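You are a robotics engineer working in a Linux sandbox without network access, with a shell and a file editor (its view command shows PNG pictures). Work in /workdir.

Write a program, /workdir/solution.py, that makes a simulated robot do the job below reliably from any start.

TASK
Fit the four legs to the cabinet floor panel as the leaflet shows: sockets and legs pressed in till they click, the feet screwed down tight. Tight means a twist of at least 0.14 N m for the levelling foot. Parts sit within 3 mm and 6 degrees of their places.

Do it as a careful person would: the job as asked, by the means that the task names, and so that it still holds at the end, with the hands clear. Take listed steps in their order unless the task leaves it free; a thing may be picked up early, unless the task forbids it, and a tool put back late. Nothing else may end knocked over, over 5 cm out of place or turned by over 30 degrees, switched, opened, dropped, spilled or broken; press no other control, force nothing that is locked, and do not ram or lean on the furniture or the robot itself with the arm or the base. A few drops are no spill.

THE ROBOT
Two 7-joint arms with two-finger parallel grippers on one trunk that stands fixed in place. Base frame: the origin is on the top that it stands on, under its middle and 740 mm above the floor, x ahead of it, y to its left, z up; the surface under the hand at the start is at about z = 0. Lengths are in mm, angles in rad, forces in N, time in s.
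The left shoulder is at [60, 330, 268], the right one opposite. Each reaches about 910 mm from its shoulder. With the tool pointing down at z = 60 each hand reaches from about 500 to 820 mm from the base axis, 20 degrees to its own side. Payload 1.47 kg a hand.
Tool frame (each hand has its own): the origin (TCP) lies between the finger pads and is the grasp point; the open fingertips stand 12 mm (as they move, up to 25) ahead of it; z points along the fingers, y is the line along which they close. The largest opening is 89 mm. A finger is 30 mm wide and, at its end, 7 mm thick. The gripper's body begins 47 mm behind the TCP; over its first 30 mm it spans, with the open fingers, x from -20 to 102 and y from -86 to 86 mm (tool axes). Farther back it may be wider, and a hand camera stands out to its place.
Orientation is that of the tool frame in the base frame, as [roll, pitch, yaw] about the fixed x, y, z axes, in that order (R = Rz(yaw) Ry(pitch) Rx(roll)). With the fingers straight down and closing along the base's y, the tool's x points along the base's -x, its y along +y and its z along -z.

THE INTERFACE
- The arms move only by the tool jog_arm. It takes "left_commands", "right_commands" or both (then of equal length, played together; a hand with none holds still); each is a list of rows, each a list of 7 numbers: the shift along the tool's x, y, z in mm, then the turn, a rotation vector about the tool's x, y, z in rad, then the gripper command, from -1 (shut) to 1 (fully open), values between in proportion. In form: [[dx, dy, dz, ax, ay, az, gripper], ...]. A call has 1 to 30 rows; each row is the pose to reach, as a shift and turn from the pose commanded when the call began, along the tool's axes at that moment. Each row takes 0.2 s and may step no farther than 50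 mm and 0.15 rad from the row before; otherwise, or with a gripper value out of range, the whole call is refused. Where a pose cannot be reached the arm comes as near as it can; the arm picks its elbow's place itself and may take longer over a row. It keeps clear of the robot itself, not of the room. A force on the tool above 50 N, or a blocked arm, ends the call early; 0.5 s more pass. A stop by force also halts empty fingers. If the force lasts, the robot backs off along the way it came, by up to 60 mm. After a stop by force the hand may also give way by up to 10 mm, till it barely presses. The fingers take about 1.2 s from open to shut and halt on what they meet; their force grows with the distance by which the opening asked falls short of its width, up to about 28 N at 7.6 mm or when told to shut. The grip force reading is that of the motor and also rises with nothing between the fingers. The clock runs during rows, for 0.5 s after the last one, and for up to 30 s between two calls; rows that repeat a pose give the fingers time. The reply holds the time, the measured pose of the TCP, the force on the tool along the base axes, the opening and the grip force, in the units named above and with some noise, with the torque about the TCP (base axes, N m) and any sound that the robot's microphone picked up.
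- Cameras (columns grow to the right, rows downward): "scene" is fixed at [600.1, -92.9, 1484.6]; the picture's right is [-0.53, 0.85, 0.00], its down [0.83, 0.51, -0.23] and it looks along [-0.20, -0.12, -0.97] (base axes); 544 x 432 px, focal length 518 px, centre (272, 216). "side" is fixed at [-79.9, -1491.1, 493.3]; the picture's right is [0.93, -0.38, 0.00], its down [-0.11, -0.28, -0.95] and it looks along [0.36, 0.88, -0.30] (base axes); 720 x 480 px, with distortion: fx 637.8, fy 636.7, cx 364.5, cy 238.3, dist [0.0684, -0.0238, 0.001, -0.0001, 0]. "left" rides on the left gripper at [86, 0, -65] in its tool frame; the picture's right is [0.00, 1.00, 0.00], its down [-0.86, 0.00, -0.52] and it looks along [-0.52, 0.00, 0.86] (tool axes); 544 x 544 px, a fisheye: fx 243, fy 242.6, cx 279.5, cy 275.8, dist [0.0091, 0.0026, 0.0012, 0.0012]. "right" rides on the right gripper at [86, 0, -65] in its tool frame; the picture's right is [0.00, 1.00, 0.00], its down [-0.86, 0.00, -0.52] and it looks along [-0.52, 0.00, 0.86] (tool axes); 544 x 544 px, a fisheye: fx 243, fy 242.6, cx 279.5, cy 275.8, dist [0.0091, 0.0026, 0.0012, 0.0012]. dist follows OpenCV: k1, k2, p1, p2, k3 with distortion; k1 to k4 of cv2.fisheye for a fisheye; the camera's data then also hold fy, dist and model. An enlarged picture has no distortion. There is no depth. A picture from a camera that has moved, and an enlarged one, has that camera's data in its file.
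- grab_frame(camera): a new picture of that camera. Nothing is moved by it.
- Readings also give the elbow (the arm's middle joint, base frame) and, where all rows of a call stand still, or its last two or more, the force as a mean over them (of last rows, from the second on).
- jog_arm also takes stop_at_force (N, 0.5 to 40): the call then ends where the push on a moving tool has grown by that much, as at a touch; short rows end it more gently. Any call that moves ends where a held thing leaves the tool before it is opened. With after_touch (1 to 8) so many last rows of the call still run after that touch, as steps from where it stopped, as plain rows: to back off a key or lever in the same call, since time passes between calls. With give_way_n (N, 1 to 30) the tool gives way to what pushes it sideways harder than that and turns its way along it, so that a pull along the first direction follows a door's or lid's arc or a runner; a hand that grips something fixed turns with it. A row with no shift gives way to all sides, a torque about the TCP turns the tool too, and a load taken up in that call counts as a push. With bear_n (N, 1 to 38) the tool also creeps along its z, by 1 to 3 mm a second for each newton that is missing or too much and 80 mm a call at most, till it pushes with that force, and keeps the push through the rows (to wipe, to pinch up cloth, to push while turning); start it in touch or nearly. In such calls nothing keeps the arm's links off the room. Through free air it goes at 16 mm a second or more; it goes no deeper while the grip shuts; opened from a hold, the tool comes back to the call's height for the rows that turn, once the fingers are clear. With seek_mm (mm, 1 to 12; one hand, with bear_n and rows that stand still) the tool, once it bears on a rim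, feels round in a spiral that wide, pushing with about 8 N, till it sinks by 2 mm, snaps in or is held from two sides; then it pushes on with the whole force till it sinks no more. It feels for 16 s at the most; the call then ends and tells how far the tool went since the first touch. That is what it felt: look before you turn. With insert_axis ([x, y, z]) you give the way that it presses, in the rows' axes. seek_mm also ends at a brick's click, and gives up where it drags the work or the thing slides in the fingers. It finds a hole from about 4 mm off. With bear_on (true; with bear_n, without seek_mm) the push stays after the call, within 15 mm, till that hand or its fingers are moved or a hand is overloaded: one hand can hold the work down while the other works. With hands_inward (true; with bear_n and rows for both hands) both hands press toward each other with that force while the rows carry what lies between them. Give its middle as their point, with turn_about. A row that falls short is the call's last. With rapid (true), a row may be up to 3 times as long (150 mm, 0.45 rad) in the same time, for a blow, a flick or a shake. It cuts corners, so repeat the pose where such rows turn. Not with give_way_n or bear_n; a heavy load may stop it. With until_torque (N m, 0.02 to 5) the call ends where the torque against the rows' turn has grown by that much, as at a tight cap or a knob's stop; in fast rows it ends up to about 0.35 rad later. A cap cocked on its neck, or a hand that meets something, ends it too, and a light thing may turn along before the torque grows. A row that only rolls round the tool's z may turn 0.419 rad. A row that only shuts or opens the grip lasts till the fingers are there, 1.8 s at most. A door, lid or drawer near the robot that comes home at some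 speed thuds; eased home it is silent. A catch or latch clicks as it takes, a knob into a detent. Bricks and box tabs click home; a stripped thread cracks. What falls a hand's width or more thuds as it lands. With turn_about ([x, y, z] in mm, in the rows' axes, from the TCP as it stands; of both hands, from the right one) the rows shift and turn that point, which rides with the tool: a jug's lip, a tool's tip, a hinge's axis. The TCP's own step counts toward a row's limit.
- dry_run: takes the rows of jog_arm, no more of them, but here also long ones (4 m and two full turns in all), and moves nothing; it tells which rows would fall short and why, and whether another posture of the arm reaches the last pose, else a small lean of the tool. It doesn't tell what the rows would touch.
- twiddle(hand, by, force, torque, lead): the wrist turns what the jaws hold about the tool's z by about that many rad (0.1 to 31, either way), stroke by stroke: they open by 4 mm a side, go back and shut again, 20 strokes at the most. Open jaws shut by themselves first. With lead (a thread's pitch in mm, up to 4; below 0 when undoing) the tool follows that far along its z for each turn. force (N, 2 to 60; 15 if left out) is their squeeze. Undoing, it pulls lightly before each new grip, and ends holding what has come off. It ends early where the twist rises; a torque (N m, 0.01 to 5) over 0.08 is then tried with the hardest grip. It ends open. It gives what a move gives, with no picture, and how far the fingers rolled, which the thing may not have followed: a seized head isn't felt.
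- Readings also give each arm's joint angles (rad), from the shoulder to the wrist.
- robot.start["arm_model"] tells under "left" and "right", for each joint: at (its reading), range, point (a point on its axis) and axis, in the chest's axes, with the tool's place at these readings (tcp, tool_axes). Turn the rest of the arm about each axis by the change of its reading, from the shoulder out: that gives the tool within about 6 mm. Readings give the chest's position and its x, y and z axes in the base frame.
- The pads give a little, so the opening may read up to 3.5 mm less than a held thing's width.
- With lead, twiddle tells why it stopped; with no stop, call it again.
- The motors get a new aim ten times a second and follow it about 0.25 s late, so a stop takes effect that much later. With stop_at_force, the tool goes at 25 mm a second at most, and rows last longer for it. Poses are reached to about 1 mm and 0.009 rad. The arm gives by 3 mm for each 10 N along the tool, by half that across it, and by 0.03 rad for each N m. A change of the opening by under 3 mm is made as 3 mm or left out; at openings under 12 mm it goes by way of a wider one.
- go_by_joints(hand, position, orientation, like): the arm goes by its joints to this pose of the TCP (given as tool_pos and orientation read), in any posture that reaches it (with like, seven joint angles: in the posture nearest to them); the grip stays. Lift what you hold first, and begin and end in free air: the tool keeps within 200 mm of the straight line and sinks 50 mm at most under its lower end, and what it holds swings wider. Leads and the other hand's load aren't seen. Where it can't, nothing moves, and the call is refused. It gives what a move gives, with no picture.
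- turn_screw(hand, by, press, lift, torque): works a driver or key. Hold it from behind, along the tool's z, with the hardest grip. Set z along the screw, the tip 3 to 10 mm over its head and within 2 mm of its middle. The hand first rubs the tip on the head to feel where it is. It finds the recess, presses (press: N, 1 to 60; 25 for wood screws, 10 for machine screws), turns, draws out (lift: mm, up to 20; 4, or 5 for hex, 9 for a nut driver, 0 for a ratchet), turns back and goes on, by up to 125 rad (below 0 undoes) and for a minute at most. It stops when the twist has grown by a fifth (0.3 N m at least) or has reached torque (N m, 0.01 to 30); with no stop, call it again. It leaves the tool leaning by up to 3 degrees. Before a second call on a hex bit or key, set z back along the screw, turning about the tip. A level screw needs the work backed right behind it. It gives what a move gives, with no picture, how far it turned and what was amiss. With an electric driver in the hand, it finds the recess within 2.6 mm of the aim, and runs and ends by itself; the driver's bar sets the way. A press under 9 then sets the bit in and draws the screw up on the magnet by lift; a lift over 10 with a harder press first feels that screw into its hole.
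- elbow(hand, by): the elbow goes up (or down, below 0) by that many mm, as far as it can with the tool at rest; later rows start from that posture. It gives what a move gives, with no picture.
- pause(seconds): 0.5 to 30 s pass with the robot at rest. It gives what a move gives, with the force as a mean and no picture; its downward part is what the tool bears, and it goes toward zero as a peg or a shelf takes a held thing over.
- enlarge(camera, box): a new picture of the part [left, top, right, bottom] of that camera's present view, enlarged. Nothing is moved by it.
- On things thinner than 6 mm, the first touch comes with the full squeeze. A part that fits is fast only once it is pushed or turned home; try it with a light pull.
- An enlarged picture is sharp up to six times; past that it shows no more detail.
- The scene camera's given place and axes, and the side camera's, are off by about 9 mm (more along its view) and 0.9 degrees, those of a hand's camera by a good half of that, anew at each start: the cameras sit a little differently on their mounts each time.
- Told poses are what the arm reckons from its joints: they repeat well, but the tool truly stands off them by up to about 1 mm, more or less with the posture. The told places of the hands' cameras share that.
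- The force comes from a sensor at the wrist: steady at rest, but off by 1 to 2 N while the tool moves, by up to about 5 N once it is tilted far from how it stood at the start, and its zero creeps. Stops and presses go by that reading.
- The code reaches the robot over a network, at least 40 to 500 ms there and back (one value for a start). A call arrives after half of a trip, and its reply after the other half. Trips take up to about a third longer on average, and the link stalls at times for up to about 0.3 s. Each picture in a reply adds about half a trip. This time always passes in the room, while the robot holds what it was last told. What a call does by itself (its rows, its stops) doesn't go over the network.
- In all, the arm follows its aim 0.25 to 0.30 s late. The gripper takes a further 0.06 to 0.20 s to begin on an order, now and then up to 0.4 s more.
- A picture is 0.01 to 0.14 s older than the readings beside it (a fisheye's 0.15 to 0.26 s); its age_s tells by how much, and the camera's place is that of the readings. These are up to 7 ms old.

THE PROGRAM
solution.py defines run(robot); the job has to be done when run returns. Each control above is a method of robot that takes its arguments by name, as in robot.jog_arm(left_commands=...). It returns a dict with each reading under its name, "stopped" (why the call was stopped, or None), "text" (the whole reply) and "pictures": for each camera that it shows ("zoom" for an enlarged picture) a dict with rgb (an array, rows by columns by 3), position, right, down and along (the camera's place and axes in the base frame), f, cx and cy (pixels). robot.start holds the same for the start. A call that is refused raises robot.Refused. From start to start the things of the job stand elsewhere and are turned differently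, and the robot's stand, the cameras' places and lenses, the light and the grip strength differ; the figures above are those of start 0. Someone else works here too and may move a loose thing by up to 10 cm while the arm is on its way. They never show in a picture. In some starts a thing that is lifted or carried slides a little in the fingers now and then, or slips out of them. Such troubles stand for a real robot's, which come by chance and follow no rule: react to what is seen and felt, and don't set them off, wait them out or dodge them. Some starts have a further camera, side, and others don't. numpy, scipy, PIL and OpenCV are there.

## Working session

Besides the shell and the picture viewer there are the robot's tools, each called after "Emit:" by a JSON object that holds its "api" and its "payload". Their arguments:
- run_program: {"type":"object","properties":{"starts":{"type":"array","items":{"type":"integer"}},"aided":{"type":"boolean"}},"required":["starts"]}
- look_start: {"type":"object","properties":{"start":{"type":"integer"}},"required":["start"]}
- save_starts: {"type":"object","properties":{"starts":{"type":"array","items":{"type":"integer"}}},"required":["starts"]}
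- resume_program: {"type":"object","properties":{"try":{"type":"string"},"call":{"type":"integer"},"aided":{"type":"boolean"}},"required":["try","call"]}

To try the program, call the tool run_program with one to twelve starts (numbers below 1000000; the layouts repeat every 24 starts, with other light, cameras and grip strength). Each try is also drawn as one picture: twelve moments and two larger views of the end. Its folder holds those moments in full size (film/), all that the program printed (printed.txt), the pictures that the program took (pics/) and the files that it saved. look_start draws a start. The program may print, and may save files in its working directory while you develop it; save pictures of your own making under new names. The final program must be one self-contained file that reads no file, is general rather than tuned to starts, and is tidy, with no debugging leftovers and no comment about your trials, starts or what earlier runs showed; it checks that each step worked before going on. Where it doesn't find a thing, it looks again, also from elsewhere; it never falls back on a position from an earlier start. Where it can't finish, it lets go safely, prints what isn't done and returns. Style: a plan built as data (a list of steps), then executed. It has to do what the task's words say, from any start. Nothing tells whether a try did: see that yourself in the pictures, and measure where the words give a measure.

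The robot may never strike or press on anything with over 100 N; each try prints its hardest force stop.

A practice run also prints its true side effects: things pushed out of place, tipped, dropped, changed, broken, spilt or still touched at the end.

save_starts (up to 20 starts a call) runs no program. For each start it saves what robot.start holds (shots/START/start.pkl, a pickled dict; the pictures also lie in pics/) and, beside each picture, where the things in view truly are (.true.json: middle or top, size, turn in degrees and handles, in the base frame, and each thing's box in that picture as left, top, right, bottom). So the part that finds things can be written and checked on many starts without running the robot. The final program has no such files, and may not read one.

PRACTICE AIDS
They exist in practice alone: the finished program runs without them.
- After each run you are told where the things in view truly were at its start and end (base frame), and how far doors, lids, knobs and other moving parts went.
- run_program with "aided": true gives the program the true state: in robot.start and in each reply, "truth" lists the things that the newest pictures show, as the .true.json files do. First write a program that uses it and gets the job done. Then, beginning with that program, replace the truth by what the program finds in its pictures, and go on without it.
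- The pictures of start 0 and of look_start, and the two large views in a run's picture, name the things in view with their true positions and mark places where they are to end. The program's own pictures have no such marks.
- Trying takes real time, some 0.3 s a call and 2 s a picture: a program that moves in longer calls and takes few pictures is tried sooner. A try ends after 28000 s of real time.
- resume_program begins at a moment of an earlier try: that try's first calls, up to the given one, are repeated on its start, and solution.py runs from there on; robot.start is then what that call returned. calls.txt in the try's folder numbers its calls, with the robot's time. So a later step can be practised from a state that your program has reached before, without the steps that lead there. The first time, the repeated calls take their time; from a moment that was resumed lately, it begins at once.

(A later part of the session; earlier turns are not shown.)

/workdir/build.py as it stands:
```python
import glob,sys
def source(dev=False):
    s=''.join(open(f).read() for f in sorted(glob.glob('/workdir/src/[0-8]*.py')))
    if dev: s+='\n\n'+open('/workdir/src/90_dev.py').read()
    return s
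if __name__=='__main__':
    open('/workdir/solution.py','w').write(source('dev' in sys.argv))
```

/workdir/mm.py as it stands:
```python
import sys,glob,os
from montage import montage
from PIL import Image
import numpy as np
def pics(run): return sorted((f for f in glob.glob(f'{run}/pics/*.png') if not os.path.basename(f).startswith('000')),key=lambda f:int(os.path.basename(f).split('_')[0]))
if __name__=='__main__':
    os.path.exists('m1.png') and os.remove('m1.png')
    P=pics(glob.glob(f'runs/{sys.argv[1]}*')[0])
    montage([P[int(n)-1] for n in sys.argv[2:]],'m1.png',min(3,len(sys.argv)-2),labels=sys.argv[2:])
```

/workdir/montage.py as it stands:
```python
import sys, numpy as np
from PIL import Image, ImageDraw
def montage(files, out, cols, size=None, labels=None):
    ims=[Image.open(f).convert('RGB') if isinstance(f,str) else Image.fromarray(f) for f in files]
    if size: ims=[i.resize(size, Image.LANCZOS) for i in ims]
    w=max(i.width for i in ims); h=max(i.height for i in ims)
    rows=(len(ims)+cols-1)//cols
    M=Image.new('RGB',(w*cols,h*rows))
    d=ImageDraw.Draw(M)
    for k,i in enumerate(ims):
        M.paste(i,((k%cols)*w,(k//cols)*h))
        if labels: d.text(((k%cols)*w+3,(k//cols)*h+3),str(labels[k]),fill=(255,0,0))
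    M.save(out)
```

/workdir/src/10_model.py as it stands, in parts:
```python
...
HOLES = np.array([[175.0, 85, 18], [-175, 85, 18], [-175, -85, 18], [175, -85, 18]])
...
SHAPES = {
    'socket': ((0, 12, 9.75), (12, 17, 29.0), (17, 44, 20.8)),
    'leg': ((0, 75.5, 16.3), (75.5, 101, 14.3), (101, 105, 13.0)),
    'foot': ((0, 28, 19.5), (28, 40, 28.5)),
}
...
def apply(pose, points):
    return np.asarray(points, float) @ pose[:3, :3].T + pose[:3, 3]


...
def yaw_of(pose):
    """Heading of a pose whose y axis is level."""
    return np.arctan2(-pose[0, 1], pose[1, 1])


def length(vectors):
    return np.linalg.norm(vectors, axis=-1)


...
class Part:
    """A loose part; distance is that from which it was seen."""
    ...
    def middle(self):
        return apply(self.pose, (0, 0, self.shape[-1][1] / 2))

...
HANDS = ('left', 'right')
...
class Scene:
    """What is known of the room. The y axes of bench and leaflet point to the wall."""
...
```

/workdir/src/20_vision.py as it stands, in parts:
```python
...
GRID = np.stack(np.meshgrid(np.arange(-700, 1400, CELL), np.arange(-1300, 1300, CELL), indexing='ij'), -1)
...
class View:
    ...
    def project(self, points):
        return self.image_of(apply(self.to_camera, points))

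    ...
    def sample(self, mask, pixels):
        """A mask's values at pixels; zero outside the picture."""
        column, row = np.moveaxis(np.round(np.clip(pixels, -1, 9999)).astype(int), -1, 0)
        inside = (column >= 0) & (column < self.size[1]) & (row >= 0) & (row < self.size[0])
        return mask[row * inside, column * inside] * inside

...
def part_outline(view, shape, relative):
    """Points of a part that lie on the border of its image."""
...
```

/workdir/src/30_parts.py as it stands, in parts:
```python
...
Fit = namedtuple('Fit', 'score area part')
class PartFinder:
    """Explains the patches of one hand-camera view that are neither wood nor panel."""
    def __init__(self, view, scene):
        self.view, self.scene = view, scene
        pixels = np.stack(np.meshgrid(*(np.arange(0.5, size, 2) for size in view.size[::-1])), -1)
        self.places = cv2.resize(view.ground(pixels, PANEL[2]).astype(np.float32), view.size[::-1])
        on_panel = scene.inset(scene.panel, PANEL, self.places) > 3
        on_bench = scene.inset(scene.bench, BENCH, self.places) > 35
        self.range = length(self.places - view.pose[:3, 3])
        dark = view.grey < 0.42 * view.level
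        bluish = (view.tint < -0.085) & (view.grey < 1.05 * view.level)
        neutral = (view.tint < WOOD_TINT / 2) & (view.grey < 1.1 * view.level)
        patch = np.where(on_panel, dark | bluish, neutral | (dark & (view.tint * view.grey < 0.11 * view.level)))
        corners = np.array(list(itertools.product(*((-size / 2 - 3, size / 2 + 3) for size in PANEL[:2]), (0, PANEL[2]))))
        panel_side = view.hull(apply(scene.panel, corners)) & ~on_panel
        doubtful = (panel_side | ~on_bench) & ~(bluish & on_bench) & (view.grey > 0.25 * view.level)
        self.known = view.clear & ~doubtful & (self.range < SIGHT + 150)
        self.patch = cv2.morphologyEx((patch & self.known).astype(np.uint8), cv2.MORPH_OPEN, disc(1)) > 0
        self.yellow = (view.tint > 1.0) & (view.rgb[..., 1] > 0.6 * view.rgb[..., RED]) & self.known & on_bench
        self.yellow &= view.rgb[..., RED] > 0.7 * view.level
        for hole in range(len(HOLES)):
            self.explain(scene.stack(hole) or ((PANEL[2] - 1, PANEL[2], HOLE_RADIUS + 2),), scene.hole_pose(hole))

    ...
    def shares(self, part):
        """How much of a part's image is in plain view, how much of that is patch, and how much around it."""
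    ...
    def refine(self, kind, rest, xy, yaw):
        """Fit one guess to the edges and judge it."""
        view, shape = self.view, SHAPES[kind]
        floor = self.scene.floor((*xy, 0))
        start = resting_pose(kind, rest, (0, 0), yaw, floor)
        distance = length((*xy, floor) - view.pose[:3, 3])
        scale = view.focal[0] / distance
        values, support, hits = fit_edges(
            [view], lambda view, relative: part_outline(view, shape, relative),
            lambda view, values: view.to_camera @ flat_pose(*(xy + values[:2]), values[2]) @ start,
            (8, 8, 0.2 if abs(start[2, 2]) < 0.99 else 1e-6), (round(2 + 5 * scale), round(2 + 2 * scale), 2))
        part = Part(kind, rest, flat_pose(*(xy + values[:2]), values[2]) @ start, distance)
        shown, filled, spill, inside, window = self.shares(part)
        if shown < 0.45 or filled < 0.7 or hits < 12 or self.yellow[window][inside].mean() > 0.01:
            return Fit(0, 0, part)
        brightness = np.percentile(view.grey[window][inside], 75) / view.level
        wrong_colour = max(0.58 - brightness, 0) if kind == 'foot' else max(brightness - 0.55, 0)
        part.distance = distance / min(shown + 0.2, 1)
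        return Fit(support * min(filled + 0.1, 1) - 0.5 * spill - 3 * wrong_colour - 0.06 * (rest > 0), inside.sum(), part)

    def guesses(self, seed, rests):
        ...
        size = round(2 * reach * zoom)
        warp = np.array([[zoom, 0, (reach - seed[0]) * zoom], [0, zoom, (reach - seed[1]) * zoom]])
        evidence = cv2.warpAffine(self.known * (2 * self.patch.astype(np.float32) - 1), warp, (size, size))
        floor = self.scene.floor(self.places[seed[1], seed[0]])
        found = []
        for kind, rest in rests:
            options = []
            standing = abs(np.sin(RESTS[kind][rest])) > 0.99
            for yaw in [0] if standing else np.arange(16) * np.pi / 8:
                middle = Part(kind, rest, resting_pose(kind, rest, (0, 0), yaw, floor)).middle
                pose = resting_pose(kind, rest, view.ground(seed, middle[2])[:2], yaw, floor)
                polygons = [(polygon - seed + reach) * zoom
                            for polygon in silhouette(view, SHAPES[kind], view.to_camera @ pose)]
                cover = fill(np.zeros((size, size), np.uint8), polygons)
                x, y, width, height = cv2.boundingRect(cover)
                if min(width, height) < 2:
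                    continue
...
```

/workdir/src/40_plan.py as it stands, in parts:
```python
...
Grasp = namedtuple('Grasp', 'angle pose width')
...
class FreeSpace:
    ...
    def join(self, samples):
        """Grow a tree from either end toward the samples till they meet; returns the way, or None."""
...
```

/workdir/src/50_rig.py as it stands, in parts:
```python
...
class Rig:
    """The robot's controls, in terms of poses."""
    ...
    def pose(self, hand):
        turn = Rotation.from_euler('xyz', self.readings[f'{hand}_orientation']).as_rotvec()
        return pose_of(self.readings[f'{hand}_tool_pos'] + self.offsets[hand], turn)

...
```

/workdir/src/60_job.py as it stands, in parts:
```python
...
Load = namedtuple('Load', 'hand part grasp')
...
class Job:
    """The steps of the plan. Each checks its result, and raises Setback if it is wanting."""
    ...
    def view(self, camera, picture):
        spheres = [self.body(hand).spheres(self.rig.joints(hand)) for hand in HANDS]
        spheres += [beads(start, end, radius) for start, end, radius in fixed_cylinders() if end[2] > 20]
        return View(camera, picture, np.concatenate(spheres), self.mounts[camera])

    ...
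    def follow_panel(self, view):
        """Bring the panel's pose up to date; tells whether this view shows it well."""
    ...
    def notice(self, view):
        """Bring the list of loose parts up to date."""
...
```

```bash
cd /workdir; grep -n "== press in leg 4" runs/017_start18/printed.txt; sed -n '/== press in leg 4/,$p' runs/017_start18/printed.txt | head -90 | cut -c1-260; python3 mm.py 017_start18 84 85 87
```

```text
299:== press in leg 4 (call 230, real 315s)
== press in leg 4 (call 230, real 315s)
    transfer (0.1s) left l0(321,51,45)r206e4.8 angle -45 open 52.5 cost 1.1 hole [425.54 224.26] spot None
  #231 t462 go_ l [388.  -27.4 156.4] tilt52 w88.6 F[-0.1, -0.4, 0.3]  q[ 0.21  0.27  0.28  2.1   0.92  1.16 -0.73] dq0.06 dp1.2
  #232 t465 go_ l [330.   61.9 149. ] tilt45 w88.6 F[-0.1, -0.2, 0.0]  q[ 0.09  0.04  0.3   2.34  0.75  1.23 -2.4 ] dq0.11 dp1.9
  #234 pic 41 left
    refine_panel (0.0s) (341.8,47.2,90.6) moved 1.5 sup 0.87 hits 344
    notice (0.2s) f0(94,201)r374e2.7 f0(302,-245)r396e3.1 f0(526,-387)r559e1.8 | loose ffffl doubts 12
  #235 t468 go_ l [378.5  84.3 129.9] tilt20 w88.6 F[-0.2, -0.1, 0.0]  q[ 0.16  0.05  0.35  2.28  0.34  1.02 -2.31] dq0.23 dp1.2
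  #237 pic 42 left
    refine_panel (0.0s) (341.1,47.0,90.5) moved 0.9 sup 0.86 hits 416
    notice (0.3s)  | loose ffffl doubts 15
    visit (2.8s) [321.  51.  34.] True
  #238 t472 go_ l [330.2  61.2 149.7] tilt45 w88.6 F[-0.1, -0.2, 0.1]  q[ 0.1   0.04  0.3   2.33  0.75  1.23 -2.39] dq0.11 dp0.9
press in leg 4: the leg is not where it was
  #239 t475 go_ l [ 236.4 -129.6  238.8] tilt20 w88.6 F[0.0, -0.4, -0.1]  q[ 0.96  0.2   0.12  1.77  0.29  1.36 -2.15] dq0.04 dp1.5
  #241 pic 43 left
    refine_panel (0.0s) (341.8,45.9,90.6) moved 1.4 sup 0.87 hits 482
    notice (0.1s) f0(403,413)r765e2.7 f0(93,201)r530e1.5 f0(301,-246)r394e1.6 | loose ffff doubts 15
    visit (2.8s) [ 162. -130.   18.] True
  #242 t480 go_ l [495.7 104.7 238.6] tilt20 w88.6 F[-0.2, -0.2, -0.2]  q[ 0.34  0.18 -0.01  1.79  0.32  1.35 -2.12] dq0.05 dp1.0
  #243 t482 go_ l [532.6 452.  238.7] tilt20 w88.6 F[-0.3, -0.1, -0.1]  q[-0.38  0.16 -0.02  1.82  0.34  1.32 -2.08] dq0.00 dp2.1
  #245 pic 44 left
    refine_panel (0.0s) (340.0,47.5,90.5) moved 2.5 sup 0.91 hits 227
    notice (0.2s) f0(401,413)r359e1.9 | loose ffff doubts 16
    visit (3.8s) [534. 376.  18.] True
  #246 t487 go_ l [563.7 253.9 306.8] tilt16 w88.6 F[-0.3, -0.1, 0.0]  q[-0.13  0.19  0.18  1.58  0.22  1.48 -2.  ] dq0.04 dp2.9
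  #247 t488 go_ l [567.8 -41.5 237.9] tilt20 w88.6 F[-0.2, -0.1, -0.1]  q[ 0.5   0.56  0.02  1.27  0.35  1.33 -1.67] dq0.03 dp2.6
  #249 pic 45 left
    refine_panel (0.0s) (341.8,47.3,90.5) moved 1.8 sup 0.89 hits 419
    notice (0.3s) f0(303,-245)r436e3.2 f0(526,-385)r446e2.9 | loose ffff doubts 19
    visit (3.7s) [ 530. -108.   18.] True
  #250 t494 go_ l [347.5  67.3 239.2] tilt20 w88.6 F[0.0, -0.4, 0.2]  q[ 0.57 -0.15 -0.01  2.17  0.32  1.31 -2.16] dq0.07 dp1.1
  #252 pic 46 left
    refine_panel (0.0s) (341.5,46.6,90.6) moved 0.9 sup 0.89 hits 510
    notice (0.2s) f0(302,-246)r440e2.2 f0(94,201)r423e2.2 f0(526,-387)r584e1.2 | loose ffff doubts 20
    visit (3.2s) [283.  30.  18.] True
  #253 t498 go_ l [347.9  77.1 239.5] tilt0 w88.6 F[-0.1, 0.0, 0.0]  q[ 0.59 -0.29  0.12  2.31  0.04  1.13 -1.93] dq0.05 dp0.7
  #255 pic 47 left
    refine_panel (0.0s) (340.8,46.2,90.5) moved 1.0 sup 0.89 hits 518
    notice (0.5s) f0(93,202)r397e1.9 | loose ffff doubts 23
    visit (2.8s) [350.  78.  18.] True
  #256 t503 go_ l [250.4 491.4 311.9] tilt0 w88.6 F[0.1, -0.2, -0.1]  q[-0.68 -0.8  -0.01  2.45 -0.01  1.49  0.02] dq0.02 dp1.7
  #257 t506 go_ r [  10.1 -547.4  238.5] tilt0 w88.9 F[0.3, -0.2, 0.0]  q[-1.66 -0.94 -0.1   2.72 -0.08  1.36 -0.14] dq0.04 dp1.5
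  #259 pic 48 right
    refine_panel (0.0s) (339.3,48.9,91.0) moved 4.7 sup 0.83 hits 63
    notice (0.1s) f0(525,-385)r661e2.6 | loose ffff doubts 23
    visit (4.5s) [  10. -540.    0.] True
  #260 t511 go_ r [ 174.5 -642.1  281.5] tilt10 w88.9 F[-0.1, 0.1, -0.3]  q[-0.94 -0.59 -0.15  2.43 -0.25  1.22 -0.52] dq0.03 dp1.2
  #261 t513 go_ r [ 442.7 -574.   298.4] tilt20 w88.9 F[-0.2, 0.4, 0.1]  q[-0.27 -0.24 -0.14  2.15 -0.39  1.08 -0.95] dq0.01 dp1.7
  #262 t515 go_ r [ 630.9 -267.3  284.6] tilt31 w88.9 F[-0.1, 0.3, -0.5]  q[ 0.38  0.11 -0.13  1.87 -0.55  0.93 -1.35] dq0.04 dp2.9
  #263 t518 go_ r [525.5 169.2 238.8] tilt40 w88.9 F[-0.3, 0.5, -1.2]  q[ 1.08  0.47 -0.15  1.58 -0.72  0.8  -1.74] dq0.04 dp1.7
  #265 pic 49 right
    refine_panel (0.0s) (339.5,43.8,91.0) moved 5.2 sup 0.91 hits 49
    notice (0.1s)  | loose ffff doubts 23
    visit (6.0s) [780. 170.   0.] True
  #266 t523 go_ r [ 612.5 -418.9  349.3] tilt36 w88.9 F[0.0, 0.2, -0.4]  q[ 0.35  0.05 -0.32  1.79 -0.63  1.11 -1.88] dq0.04 dp2.0
  #267 t525 go_ r [ 221.8 -712.1  378. ] tilt23 w88.9 F[0.1, -0.3, 0.1]  q[-0.44 -0.38 -0.41  2.01 -0.55  1.42 -2.03] dq0.01 dp1.9
  #268 t528 go_ r [-100.  -559.9  345.3] tilt7 w88.9 F[0.3, -0.5, 0.0]  q[-1.18 -0.81 -0.55  2.22 -0.47  1.74 -2.14] dq0.04 dp1.4
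  #269 t530 go_ r [ -98.1 -318.6  291.5] tilt20 w88.9 F[-0.2, -0.1, -0.6]  q[-1.93 -1.24 -0.68  2.43 -0.38  2.05 -2.26] dq0.06 dp1.6
  #270 t532 go_ r [ -95.6 -320.3  238.6] tilt20 w88.9 F[-0.1, 0.0, -0.8]  q[-1.98 -1.31 -0.76  2.59 -0.47  1.96 -2.28] dq0.04 dp1.4
  #272 pic 50 right
    refine_panel (0.0s) (338.8,46.8,90.8) moved 3.5 sup 0.75 hits 81
    notice (0.2s)  | loose ffff doubts 24
    visit (6.7s) [ -20. -320.    0.] True
  #273 t536 go_ r [-103.5 -313.9  353.3] tilt20 w88.9 F[-0.1, -0.1, -0.5]  q[-1.84 -1.17 -0.63  2.22 -0.32  2.17 -2.2 ] dq0.06 dp0.5
  #274 t538 go_ r [  29.8 -513.6  355.5] tilt8 w88.9 F[0.2, 0.0, 0.0]  q[-1.2  -0.96 -0.32  2.34 -0.15  1.82 -1.13] dq0.00 dp0.7
  #275 t540 go_ r [ 280.5 -450.3  312.6] tilt0 w88.9 F[-0.2, -0.5, -0.4]  q[-0.5  -0.8   0.    2.45 -0.    1.49 -0.  ] dq0.00 dp1.1
  #276 t542 go_ l [ -0.9 637.7 239.2] tilt0 w88.6 F[0.2, 0.1, 0.2]  q[-1.67 -0.55 -0.08  2.51 -0.04  1.18 -0.15] dq0.02 dp1.2
  #278 pic 51 left
    refine_panel (0.0s) (336.8,46.0,90.2) moved 4.3 sup 0.93 hits 99
    notice (0.1s) f0(398,412)r593e3.1 | loose ffff doubts 24
    visit (5.3s) [  0. 630.   0.] True
  #279 t547 go_ l [251.2 492.  312.1] tilt0 w88.6 F[0.0, -0.2, 0.1]  q[-0.68 -0.8  -0.01  2.45 -0.01  1.49  0.02] dq0.02 dp1.4
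  #280 t549 go_ r [ 694.7 -552.6  239. ] tilt20 w88.9 F[0.1, 0.1, -0.3]  q[-0.27  0.44 -0.06  1.53 -0.06  0.83  0.23] dq0.01 dp1.2
  #282 pic 52 right
    refine_panel (0.0s) (336.8,46.0,90.2) moved 0.0 sup 0.00 hits 0
    notice (0.2s) f0(524,-388)r454e1.0 | loose ffff doubts 25
    visit (3.8s) [ 760. -590.    0.] True
  #283 t555 go_ r [ 334.9 -724.2  168.4] tilt20 w88.9 F[0.1, 0.0, -0.3]  q[-0.71  0.16 -0.12  2.04 -0.37  1.06  2.  ] dq0.05 dp2.1
  #285 pic 53 right
    refine_panel (0.0s) (336.8,46.0,90.2) moved 0.0 sup 0.00 hits 0
    notice (0.1s) s1(300,-240)r843e7.9!! | loose ffff doubts 25
    visit (3.5s) [ 272. -760.   18.] True
press in leg 4: no leg is to be seen
  #286 t561 go_ r [ 512.1 -178.3  174.9] tilt7 w88.9 F[0.1, -0.3, -0.3]  q[ 0.47  0.11 -0.11  2.07 -0.12  1.01  2.  ] dq0.01 dp0.9
  #287 t563 go_ r [332.6  62.3 168.8] tilt0 w88.9 F[0.2, -0.3, -0.3]  q[ 1.06  0.09 -0.09  2.11  0.01  0.94  2.  ] dq0.02 dp1.3
  #289 pic 54 right
    refine_panel (0.0s) (341.5,45.1,90.9) moved 7.0 sup 0.84 hits 382
    notice (0.2s)  | loose ffff doubts 2
    visit (4.2s) [340.  50.   0.] True
```

View /workdir/m1.png

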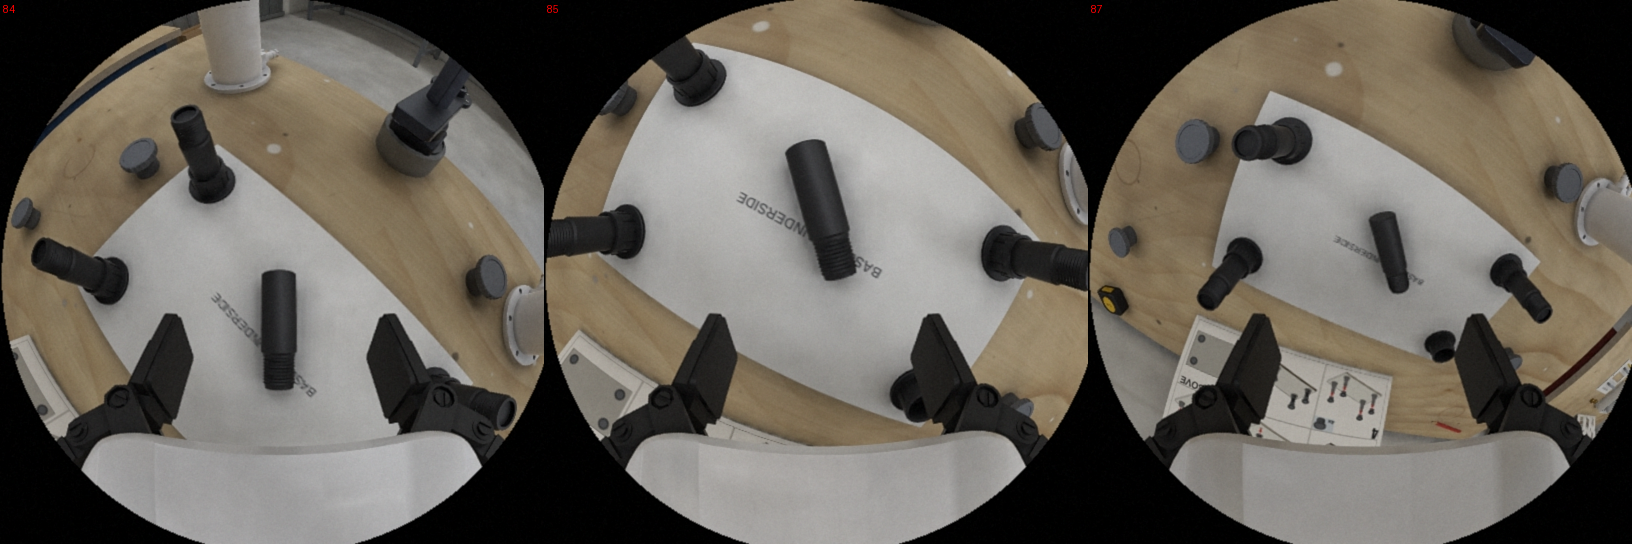

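```bash
cd /workdir; cat > replay.py <<'EOF'
import sys,glob,pickle,os
import numpy as np
from PIL import Image
import build, mm
np.set_printoptions(suppress=True, linewidth=200, precision=2)
S={}
exec(build.source(),S)
globals().update({k:v for k,v in S.items() if not k.startswith('__')})
class FakeRobot:
    start={}
    class Refused(Exception): pass
def load(run):
    run=glob.glob(f'runs/{run}*')[0]
    rec=pickle.load(open(glob.glob(run+'/**/rec.pkl',recursive=True)[0],'rb'))
    return run,rec,mm.pics(run)
def job_at(r,P):
    j=Job.__new__(Job)
    j.rig=Rig(FakeRobot()); j.rig.readings=dict(r['readings']); j.rig.offsets=r['offsets']
    j.scene=sc=Scene(); sc.bench,sc.leaflet,sc.panel,sc.fitted,sc.clutter=r['bench'],r['leaflet'],r['panel'],r['fitted'],list(r['clutter'])
    sc.loose=[Part(*q) for q in r['loose']]
    j.mounts=r['mounts']; j.load=None
    if r['load']:
        h,k,g=r['load']; j.load=Load(h,Part(k,0,np.eye(4)),Grasp(*g))
    j.seen=np.zeros(GRID.shape[:2],bool); j.doubts=[]
    pic=dict(r['picture']); pic['rgb']=np.array(Image.open(P[r['n']-1]).convert('RGB'))
    return j,pic
if __name__=='__main__':
    run,rec,P=load(sys.argv[1])
    for n in sys.argv[2:]:
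        r=[x for x in rec if x['n']==int(n)][0]
        j,pic=job_at(r,P)
        v=j.view(r['camera'],pic); j.follow_panel(v)
        f0=PartFinder.refine
        def ref(self,*a):
            f=f0(self,*a); s=self.shares(f.part)
            print('   ',a[0],a[1],np.round(a[2]),round(np.degrees(a[3])),'->',f.part.middle.round(),f'score {f.score:.2f} area {f.area} shown {s[0]:.2f} filled {s[1]:.2f} spill {s[2]:.2f}')
            return f
        PartFinder.refine=ref
        print(n,'level',v.level,'clutter',j.scene.clutter)
        print([(p.kind,p.rest,p.middle.round()) for p in j.notice(v)],j.doubts)
        PartFinder.refine=f0
        F=PartFinder(v,j.scene)
        im=pic['rgb'].copy(); im[~F.known]//=3; im[F.patch]=(255,0,0)
        Image.fromarray(im).save('m2.png')
EOF
python3 replay.py 017_start18 85
```

```text
85 level 116.50428 clutter [array([ 664.44, -422.04]), array([ 715.68, -435.5 ]), array([147.9 , 607.14])]
    socket 0 [ 88. 202.] 0 -> [ 93. 198.  22.] score 0.00 area 0 shown 0.53 filled 0.77 spill 0.01
    leg 0 [ 57. 241.] 135 -> [ 58. 240.  16.] score 0.00 area 0 shown 0.28 filled 1.00 spill 0.74
    leg 0 [ 57. 241.] 315 -> [ 59. 242.  16.] score 0.00 area 0 shown 0.22 filled 1.00 spill 0.74
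    foot 0 [ 88. 204.] 0 -> [ 93. 202.  20.] score 0.00 area 0 shown 0.41 filled 0.95 spill 0.00
    socket 1 [ 84. 205.] 0 -> [ 90. 203.  22.] score 0.64 area 668 shown 0.46 filled 0.95 spill 0.00
    socket 2 [ 93. 203.] 338 -> [ 97. 201.  26.] score 0.65 area 736 shown 0.46 filled 0.91 spill 0.00
    socket 2 [ 93. 203.] 518 -> [ 96. 201.  26.] score 0.29 area 854 shown 0.51 filled 0.78 spill 0.00
    socket 3 [ 90. 200.] 68 -> [ 95. 199.  24.] score 0.43 area 687 shown 0.46 filled 0.91 spill 0.01
    socket 3 [ 90. 200.] 247 -> [ 90. 202.  24.] score 0.00 area 0 shown 0.41 filled 0.90 spill 0.13
    leg 1 [ 86. 207.] 0 -> [ 90. 209.  52.] score 0.00 area 0 shown 0.19 filled 1.00 spill 0.34
    leg 2 [ 93. 204.] 0 -> [100. 203.  52.] score 0.00 area 0 shown 0.21 filled 1.00 spill 0.23
    foot 1 [ 74. 209.] 0 -> [ 72. 207.  20.] score 0.00 area 0 shown 0.38 filled 0.82 spill 0.29
    foot 2 [ 94. 201.] 158 -> [ 99. 199.  25.] score 0.00 area 0 shown 0.41 filled 0.95 spill 0.00
    foot 2 [ 94. 201.] 338 -> [ 89. 203.  25.] score -0.17 area 854 shown 0.50 filled 0.78 spill 0.00
    leg 0 [319.  49.] 45 -> [320.  48.  34.] score 0.00 area 0 shown 1.02 filled 0.64 spill 0.00
    leg 0 [319.  49.] 225 -> [319.  47.  34.] score 0.00 area 0 shown 1.02 filled 0.63 spill 0.00
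    socket 2 [339.  67.] 225 -> [340.  69.  44.] score 0.00 area 0 shown 0.90 filled 0.54 spill 0.08
    socket 2 [339.  67.] 405 -> [335.  65.  44.] score 0.00 area 0 shown 0.94 filled 0.50 spill 0.10
    leg 1 [332.  56.] 0 -> [331.  55.  70.] score 0.00 area 0 shown 1.03 filled 0.51 spill 0.23
    foot 2 [332.  63.] 90 -> [330.  64.  43.] score 0.00 area 0 shown 0.94 filled 0.52 spill 0.11
    foot 2 [332.  63.] 270 -> [334.  62.  43.] score 0.00 area 0 shown 0.96 filled 0.47 spill 0.18
    socket 0 [ 294. -253.] 0 -> [ 293. -252.   22.] score 0.00 area 0 shown 0.23 filled 0.84 spill 0.28
    leg 0 [ 281. -295.] 247 -> [ 279. -294.   16.] score 0.00 area 0 shown 0.13 filled 0.99 spill 0.69
    leg 0 [ 281. -295.] 428 -> [ 281. -296.   16.] score 0.00 area 0 shown 0.07 filled 1.00 spill 0.96
    foot 0 [ 300. -255.] 0 -> [ 301. -246.   20.] score 0.00 area 0 shown 0.29 filled 0.96 spill 0.00
    socket 1 [ 302. -257.] 0 -> [ 302. -248.   22.] score 0.00 area 0 shown 0.34 filled 0.93 spill 0.00
    socket 2 [ 299. -248.] 202 -> [ 299. -240.   26.] score 0.00 area 0 shown 0.30 filled 0.89 spill 0.02
    socket 2 [ 299. -248.] 382 -> [ 300. -247.   26.] score 0.00 area 0 shown 0.23 filled 0.89 spill 0.32
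    socket 3 [ 298. -252.] 0 -> [ 300. -243.   24.] score 0.00 area 0 shown 0.30 filled 0.94 spill 0.00
    socket 3 [ 298. -252.] 180 -> [ 302. -247.   24.] score 0.00 area 0 shown 0.26 filled 0.91 spill 0.16
    leg 1 [ 299. -258.] 0 -> [ 296. -257.   52.] score 0.00 area 0 shown 0.10 filled 0.99 spill 0.41
    leg 2 [ 301. -250.] 0 -> [ 307. -241.   52.] score 0.00 area 0 shown 0.15 filled 1.00 spill 0.13
    foot 1 [ 296. -266.] 0 -> [ 292. -266.   20.] score 0.00 area 0 shown 0.23 filled 0.87 spill 0.27
    foot 2 [ 289. -255.] 22 -> [ 290. -243.   25.] score 0.00 area 0 shown 0.29 filled 0.87 spill 0.01
    foot 2 [ 289. -255.] 202 -> [ 289. -255.   25.] score 0.00 area 0 shown 0.07 filled 1.00 spill 0.61
[('socket', 2, array([ 97., 201.,  26.]))] [array([349.92,  78.59,  18.  ], dtype=float32), array([ 306.57, -222.63,   18.  ], dtype=float32)]
```

View /workdir/m2.png

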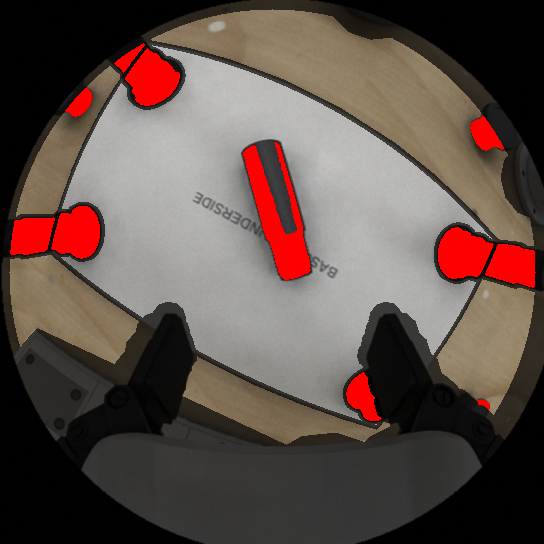

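```bash
cd /workdir; ls runs; cat > t_rec.py <<'EOF'
"""detector statistics over recorded runs"""
from replay import *
KIND={'corner socket':'socket','threaded leg':'leg','levelling foot':'foot'}
def check(runp,verbose=True):
    run,rec,P=load(runp); tot=[0,0,0]
    for r in rec:
        if r['camera'] not in HANDS or r['load'] or r['bench'] is None or not r['truth']: continue
        if not all(np.any(r['mounts'][h]) for h in HANDS): continue
        j,pic=job_at(r,P); j.scene.loose=[]
        v=j.view(r['camera'],pic); j.follow_panel(v)
        parts=j.notice(v); eye=v.pose[:3,3]
        holes=apply(j.scene.panel,HOLES)
        T=[t for t in r['truth'] if t['name'] in KIND]
        L=[t for t in T if length(holes[:,:2]-t['centre'][:2]).min()>15]
        F=PartFinder(v,j.scene); msgs=[]
        for p in parts:
            t=min(T,key=lambda t:length(p.middle-t['centre']),default=None)
            e=length(p.middle-t['centre']) if t else 999
            if e>12 or KIND[t['name']]!=p.kind or abs(p.middle[2]-t['centre'][2])>3:
                msgs.append(f'WRONG {p.kind}{p.rest}{p.middle.round()} r{p.distance:.0f} e{e:.0f} {t and t["name"]} {t and t["centre"]}'); tot[1]+=1
            else: tot[0]+=1
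        for t in L:
            c=np.array(t['centre'],float); d=length(c-eye)
            if d<480 and not any(length(p.middle-c)<25 for p in parts):
                pts=c+np.array([(x,y,0) for x in(-20,0,20) for y in(-20,0,20)])
                sh=v.sample(F.known,v.project(pts)).mean()
                if sh>0.8: msgs.append(f'MISS {t["name"]} {c} d{d:.0f} sh{sh:.1f}'); tot[2]+=1
        if msgs and verbose: print(' ',runp,r['n'],'; '.join(msgs))
    print(runp,'good/wrong/miss',tot)
for a in sys.argv[1:]: check(a)
EOF
python3 - <<'EOF'
import re
p='/workdir/src/30_parts.py'; s=open(p).read()
s=s.replace("""        patch = np.where(on_panel, dark | bluish, neutral""","""        white = cv2.dilate(view.grey * (on_panel & view.clear), np.ones((81, 81), np.uint8))
        patch = np.where(on_panel, dark | bluish | (view.grey < 0.5 * white), neutral""")
open(p,'w').write(s)
EOF
export OMP_NUM_THREADS=1 OPENBLAS_NUM_THREADS=1; time python3 t_rec.py 017_start18 017_start3 2>&1 | cut -c1-220
```

```text
003_start0
004_start0
005_start0
006_start0
007_start0
008_start0
009_start0
010_start18
011_start11
012_start18
013_start18
014_start18
015_start18
016_start18
017_start18
017_start3
  017_start18 21 WRONG socket0[ 149. -146.   22.] r556 e28 threaded leg [138.0, -171.0, 16.0]; WRONG socket2[ 499. -190.   26.] r512 e41 threaded leg [518.0, -155.0, 16.0]
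  017_start18 26 WRONG leg0[ 143. -157.   16.] r496 e15 threaded leg [138.0, -171.0, 16.0]
  017_start18 53 WRONG socket1[ 300. -240.   22.] r843 e8 levelling foot [301.0, -248.0, 20.0]
  017_start18 73 WRONG socket2[ 98. 201.  26.] r554 e9 levelling foot [92.0, 200.0, 20.0]
  017_start18 81 WRONG socket1[ 91. 203.  22.] r555 e4 levelling foot [92.0, 200.0, 20.0]
  017_start18 85 WRONG socket2[ 97. 201.  26.] r546 e8 levelling foot [92.0, 200.0, 20.0]
  017_start18 89 WRONG socket2[ 98. 201.  26.] r543 e9 levelling foot [92.0, 200.0, 20.0]
017_start18 good/wrong/miss [151, 8, 0]
  017_start3 18 MISS threaded leg [150.   8.  16.] d338 sh1.0
  017_start3 23 WRONG leg0[ 179. -686.   16.] r367 e13 threaded leg [168.0, -692.0, 16.0]
  017_start3 32 WRONG socket2[526.  77.  26.] r654 e36 threaded leg [550.0, 101.0, 16.0]
  017_start3 37 WRONG foot0[313.  89.  20.] r712 e17 levelling foot [316.0, 72.0, 20.0]
017_start3 good/wrong/miss [60, 3, 1]
real	0m28.041s
user	0m27.842s
sys	0m0.246s
```

```bash
cd /workdir; export OMP_NUM_THREADS=1 OPENBLAS_NUM_THREADS=1; python3 replay.py 017_start3 18 | grep -v "score 0.00" | cut -c1-200; cp m2.png m3.png; python3 replay.py 017_start3 23 | grep -v "score 0.00"| cut -c1-200; cp m2.png m4.png; python3 replay.py 017_start18 21 >/dev/null; python3 -c "
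from montage import montage
montage(['m3.png','m4.png','m2.png'],'m1.png',3,labels=['3:18','3:23','18:21'])"
```

```text
18 level 122.65175 clutter [array([ 667.2 , -777.99])]
    socket 0 [175. 210.] 0 -> [176. 210.  22.] score 0.87 area 3635 shown 1.02 filled 1.00 spill 0.00
    foot 0 [181. 212.] 0 -> [181. 212.  20.] score -0.23 area 3943 shown 1.03 filled 0.91 spill 0.01
    socket 0 [410. 233.] 0 -> [408. 234.  22.] score -0.06 area 3099 shown 1.02 filled 0.97 spill 0.09
    foot 0 [401. 234.] 0 -> [404. 234.  20.] score 0.83 area 3335 shown 1.03 filled 1.00 spill 0.00
    socket 0 [317.  70.] 0 -> [318.  70.  22.] score -0.36 area 2196 shown 1.02 filled 0.93 spill 0.13
    leg 0 [315.  34.] 270 -> [313.  35.  16.] score -0.64 area 1655 shown 0.88 filled 0.85 spill 0.38
    leg 0 [315.  34.] 450 -> [313.  38.  16.] score -0.64 area 1611 shown 0.86 filled 0.84 spill 0.39
    foot 0 [316.  72.] 0 -> [317.  73.  20.] score 0.83 area 2336 shown 1.02 filled 0.98 spill 0.00
    socket 0 [314. 172.] 0 -> [315. 170.  22.] score 0.94 area 3481 shown 1.03 filled 0.98 spill 0.00
    leg 0 [315. 139.] 270 -> [317. 143.  16.] score 0.07 area 3168 shown 0.90 filled 0.74 spill 0.29
    leg 0 [315. 139.] 450 -> [316. 144.  16.] score -0.16 area 3030 shown 0.85 filled 0.72 spill 0.33
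    foot 0 [315. 176.] 0 -> [314. 175.  20.] score -0.25 area 3887 shown 1.02 filled 0.88 spill 0.00
    socket 0 [163.  30.] 0 -> [167.  38.  22.] score 0.15 area 1715 shown 1.01 filled 0.70 spill 0.12
    leg 0 [156.   4.] 90 -> [157.   6.  16.] score 0.21 area 1530 shown 1.04 filled 0.85 spill 0.18
    leg 0 [156.   4.] 270 -> [157.   3.  16.] score 0.15 area 1556 shown 1.05 filled 0.86 spill 0.15
    socket 2 [162.  29.] 0 -> [159.  32.  26.] score 0.07 area 1266 shown 0.93 filled 0.81 spill 0.25
    socket 3 [161.  22.] 225 -> [161.  22.  24.] score -0.08 area 1121 shown 0.89 filled 0.83 spill 0.29
    leg 0 [157.   9.] 270 -> [160.   5.  16.] score 0.13 area 1569 shown 1.05 filled 0.82 spill 0.20
    leg 0 [157.   9.] 450 -> [157.   6.  16.] score 0.22 area 1538 shown 1.04 filled 0.85 spill 0.18
    socket 1 [154.  16.] 0 -> [153.  15.  22.] score -0.05 area 1427 shown 1.01 filled 0.75 spill 0.28
    socket 2 [160.  23.] 0 -> [158.  22.  26.] score 0.04 area 1213 shown 0.94 filled 0.82 spill 0.28
    socket 3 [162.  29.] 225 -> [160.  29.  24.] score -0.08 area 1171 shown 0.90 filled 0.82 spill 0.31
    socket 1 [153.  27.] 0 -> [156.  34.  22.] score 0.03 area 1585 shown 1.02 filled 0.72 spill 0.13
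    socket 2 [164.  33.] 0 -> [160.  36.  26.] score 0.13 area 1276 shown 0.92 filled 0.81 spill 0.23
    socket 3 [163.  30.] 225 -> [160.  29.  24.] score -0.07 area 1189 shown 0.91 filled 0.81 spill 0.31
[('socket', 0, array([176., 210.,  22.])), ('foot', 0, array([404., 234.,  20.])), ('foot', 0, array([317.,  73.,  20.])), ('socket', 0, array([315., 170.,  22.]))] [array([156.99,  14.74,  18.  ], dt
23 level 140.37108 clutter [array([ 667.2 , -777.99])]
    leg 0 [144.  13.] 270 -> [142.  12.  16.] score 0.58 area 526 shown 0.95 filled 0.93 spill 0.00
    leg 0 [144.  13.] 450 -> [143.  17.  16.] score 0.75 area 537 shown 0.95 filled 0.92 spill 0.01
    socket 0 [ 279. -708.] 0 -> [ 275. -706.   22.] score 0.82 area 1095 shown 0.66 filled 0.95 spill 0.04
    foot 0 [ 282. -712.] 0 -> [ 277. -714.   20.] score -0.65 area 967 shown 0.56 filled 0.95 spill 0.20
    leg 0 [ 309. -539.] 0 -> [ 306. -537.   16.] score 0.38 area 5469 shown 1.01 filled 0.88 spill 0.02
    leg 0 [ 309. -539.] 180 -> [ 305. -536.   16.] score 0.50 area 5526 shown 1.02 filled 0.88 spill 0.02
    leg 0 [ 175. -685.] 45 -> [ 179. -686.   16.] score 0.33 area 965 shown 1.06 filled 0.77 spill 0.07
    leg 0 [ 175. -685.] 225 -> [ 176. -689.   16.] score 0.26 area 986 shown 1.06 filled 0.78 spill 0.04
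[('leg', 0, array([143.,  17.,  16.])), ('socket', 0, array([ 275., -706.,   22.])), ('leg', 0, array([ 305., -536.,   16.])), ('leg', 0, array([ 179., -686.,   16.]))] []
```

View /workdir/m1.png

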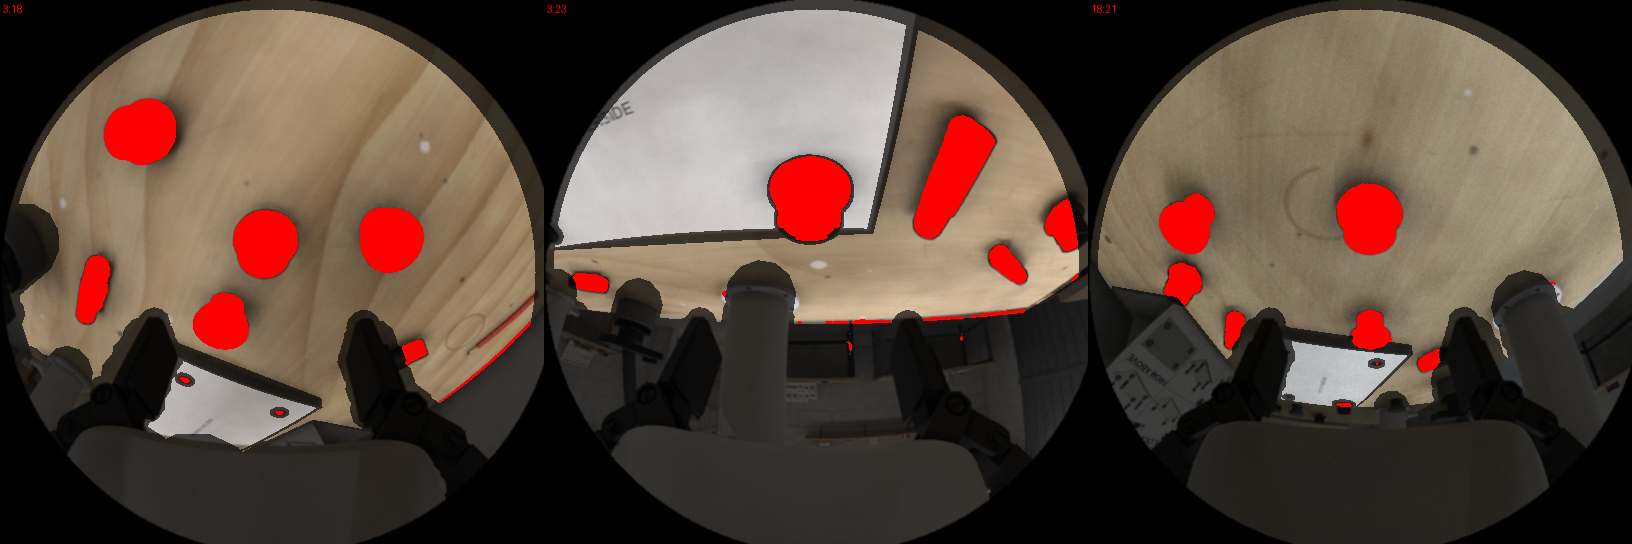

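```bash
cd /workdir; export OMP_NUM_THREADS=1 OPENBLAS_NUM_THREADS=1; cat > t_tmp.py <<'EOF'
from replay import *
run,rec,P=load('017_start3'); outs=[]
for n,xy in ((18,(150,8)),(23,(305,-536)),(23,(168,-692))):
    r=[x for x in rec if x['n']==n][0]
    j,pic=job_at(r,P); v=j.view(r['camera'],pic); j.follow_panel(v)
    t=min((t for t in r['truth'] if 'leg' in t['name']),key=lambda t:length(np.array(t['centre'][:2])-xy)); print(t)
    F=PartFinder(v,j.scene)
    im=cv2.resize(pic['rgb'],None,fx=4,fy=4,interpolation=cv2.INTER_CUBIC)
    for yaw in np.radians(np.arange(0,360,15)):
        f=F.refine('leg',0,np.array(t['centre'][:2]),yaw)
        if yaw==0 or f.score>best.score: best=f
    print(best.score,best.part.middle,np.degrees(yaw_of(best.part.pose)))
    o=part_outline(v,SHAPES['leg'],v.to_camera@best.part.pose)
    px=v.project(apply(best.part.pose,o.points))
    for p in px: cv2.circle(im,tuple((p*4+1.5).round().astype(int)),1,(255,0,0),-1)
    c=(px.mean(0)*4).astype(int); c=np.clip(c,272,4*544-272)
    Image.fromarray(im[c[1]-272:c[1]+272,c[0]-272:c[0]+272]).save(f'm{len(outs)+2}.png'); outs.append(f'm{len(outs)+2}.png')
from montage import montage
montage(outs,'m1.png',3)
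EOF
python3 t_tmp.py
```

```text
{'name': 'threaded leg', 'centre': [150.0, 8.0, 16.0], 'size': [33.0, 33.0, 105.0], 'yaw': 81.0, 'tilt': 90, 'foot_top_z': [0.0, 33.0]}
0.6368536077325733 [150.95   6.24  16.3 ] 80.78568089851017
{'name': 'threaded leg', 'centre': [296.0, -536.0, 16.0], 'size': [33.0, 33.0, 105.0], 'yaw': 176.0, 'tilt': 90, 'foot_top_z': [0.0, 33.0]}
0.7730373263806133 [ 297.42 -535.95   16.3 ] 176.4705494361564
{'name': 'threaded leg', 'centre': [168.0, -692.0, 16.0], 'size': [33.0, 33.0, 105.0], 'yaw': -123.0, 'tilt': 90, 'foot_top_z': [0.0, 33.0]}
0.8267295795836895 [ 170.32 -693.13   16.3 ] -123.28117830033698
```

View /workdir/m1.png

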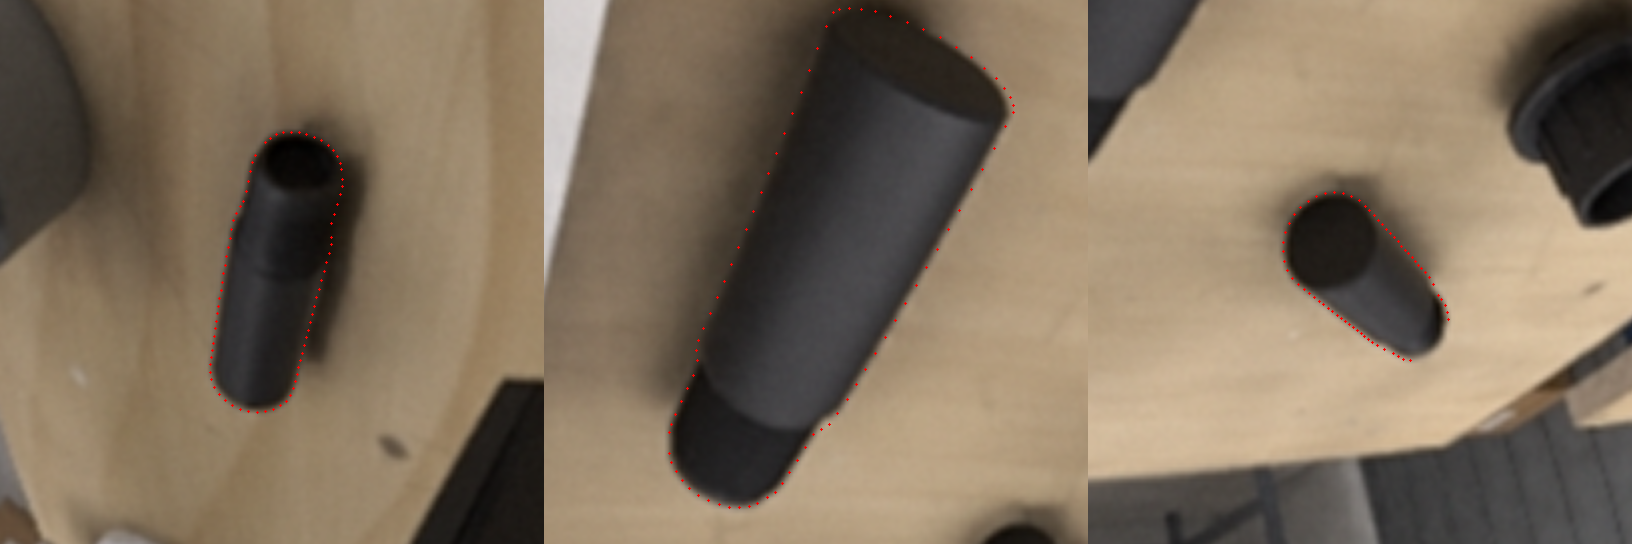

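```bash
cd /workdir; export OMP_NUM_THREADS=1 OPENBLAS_NUM_THREADS=1; python3 - <<'EOF'
p='/workdir/src/30_parts.py'; s=open(p).read()
s=s.replace("""            (8, 8, 0.2 if abs(start[2, 2]) < 0.99 else 1e-6), (round(2 + 5 * scale), round(2 + 2 * scale), 2))""",
"""            (15, 15, 0.3 if abs(start[2, 2]) < 0.99 else 1e-6), [round(2 + size * scale) for size in (7, 5, 3, 2, 0)])""")
s=s.replace("np.arange(16) * np.pi / 8:","np.arange(19) * 2 * np.pi / 19:")
s=s.replace("""        part.distance = distance / min(shown + 0.2, 1)
        return Fit(support * min(filled + 0.1, 1) - 0.5 * spill - 3 * wrong_colour - 0.06 * (rest > 0), inside.sum(), part)""",
"""        score = support * min(filled + 0.1, 1) - 0.5 * spill - 3 * wrong_colour - 0.06 * (rest > 0)
        part.distance = distance / min(shown + 0.15, 1) ** 2 / np.clip(score + 0.4, 0.5, 1)
        return Fit(score, inside.sum(), part)""")
open(p,'w').write(s)
EOF
time python3 t_rec.py 017_start18 017_start3 2>&1 | cut -c1-220
```

```text
  017_start18 21 WRONG socket2[ 156. -162.   26.] r806 e22 threaded leg [138.0, -171.0, 16.0]
  017_start18 35 WRONG socket0[303.  32.  40.] r1038 e25 threaded leg [318.0, 51.0, 34.0]
  017_start18 42 WRONG socket2[ 97. 201.  26.] r1233 e8 levelling foot [92.0, 200.0, 20.0]
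  017_start18 45 WRONG socket1[ 91. 203.  22.] r1710 e4 levelling foot [92.0, 200.0, 20.0]
  017_start18 47 WRONG foot2[400. 417.  25.] r1520 e8 levelling foot [401.0, 411.0, 20.0]
  017_start18 53 WRONG socket1[ 300. -242.   22.] r1293 e6 levelling foot [301.0, -248.0, 20.0]
  017_start18 64 WRONG socket1[ 91. 202.  22.] r1033 e3 levelling foot [92.0, 200.0, 20.0]
  017_start18 69 WRONG foot1[ 300. -263.   20.] r661 e15 levelling foot [301.0, -248.0, 20.0]
  017_start18 73 WRONG socket2[ 98. 201.  26.] r994 e9 levelling foot [92.0, 200.0, 20.0]
  017_start18 81 WRONG socket1[ 91. 203.  22.] r984 e4 levelling foot [92.0, 200.0, 20.0]
  017_start18 85 WRONG socket2[ 98. 201.  26.] r974 e9 levelling foot [92.0, 200.0, 20.0]
  017_start18 89 WRONG socket2[ 98. 201.  26.] r960 e9 levelling foot [92.0, 200.0, 20.0]
017_start18 good/wrong/miss [153, 12, 0]
  017_start3 31 WRONG leg0[136.  12.  16.] r1327 e14 threaded leg [150.0, 8.0, 16.0]
  017_start3 32 WRONG socket2[524.  77.  26.] r996 e37 threaded leg [550.0, 101.0, 16.0]
  017_start3 37 WRONG foot0[313.  89.  20.] r986 e18 levelling foot [316.0, 72.0, 20.0]
017_start3 good/wrong/miss [63, 3, 0]
real	0m37.504s
user	0m36.143s
sys	0m0.537s
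```

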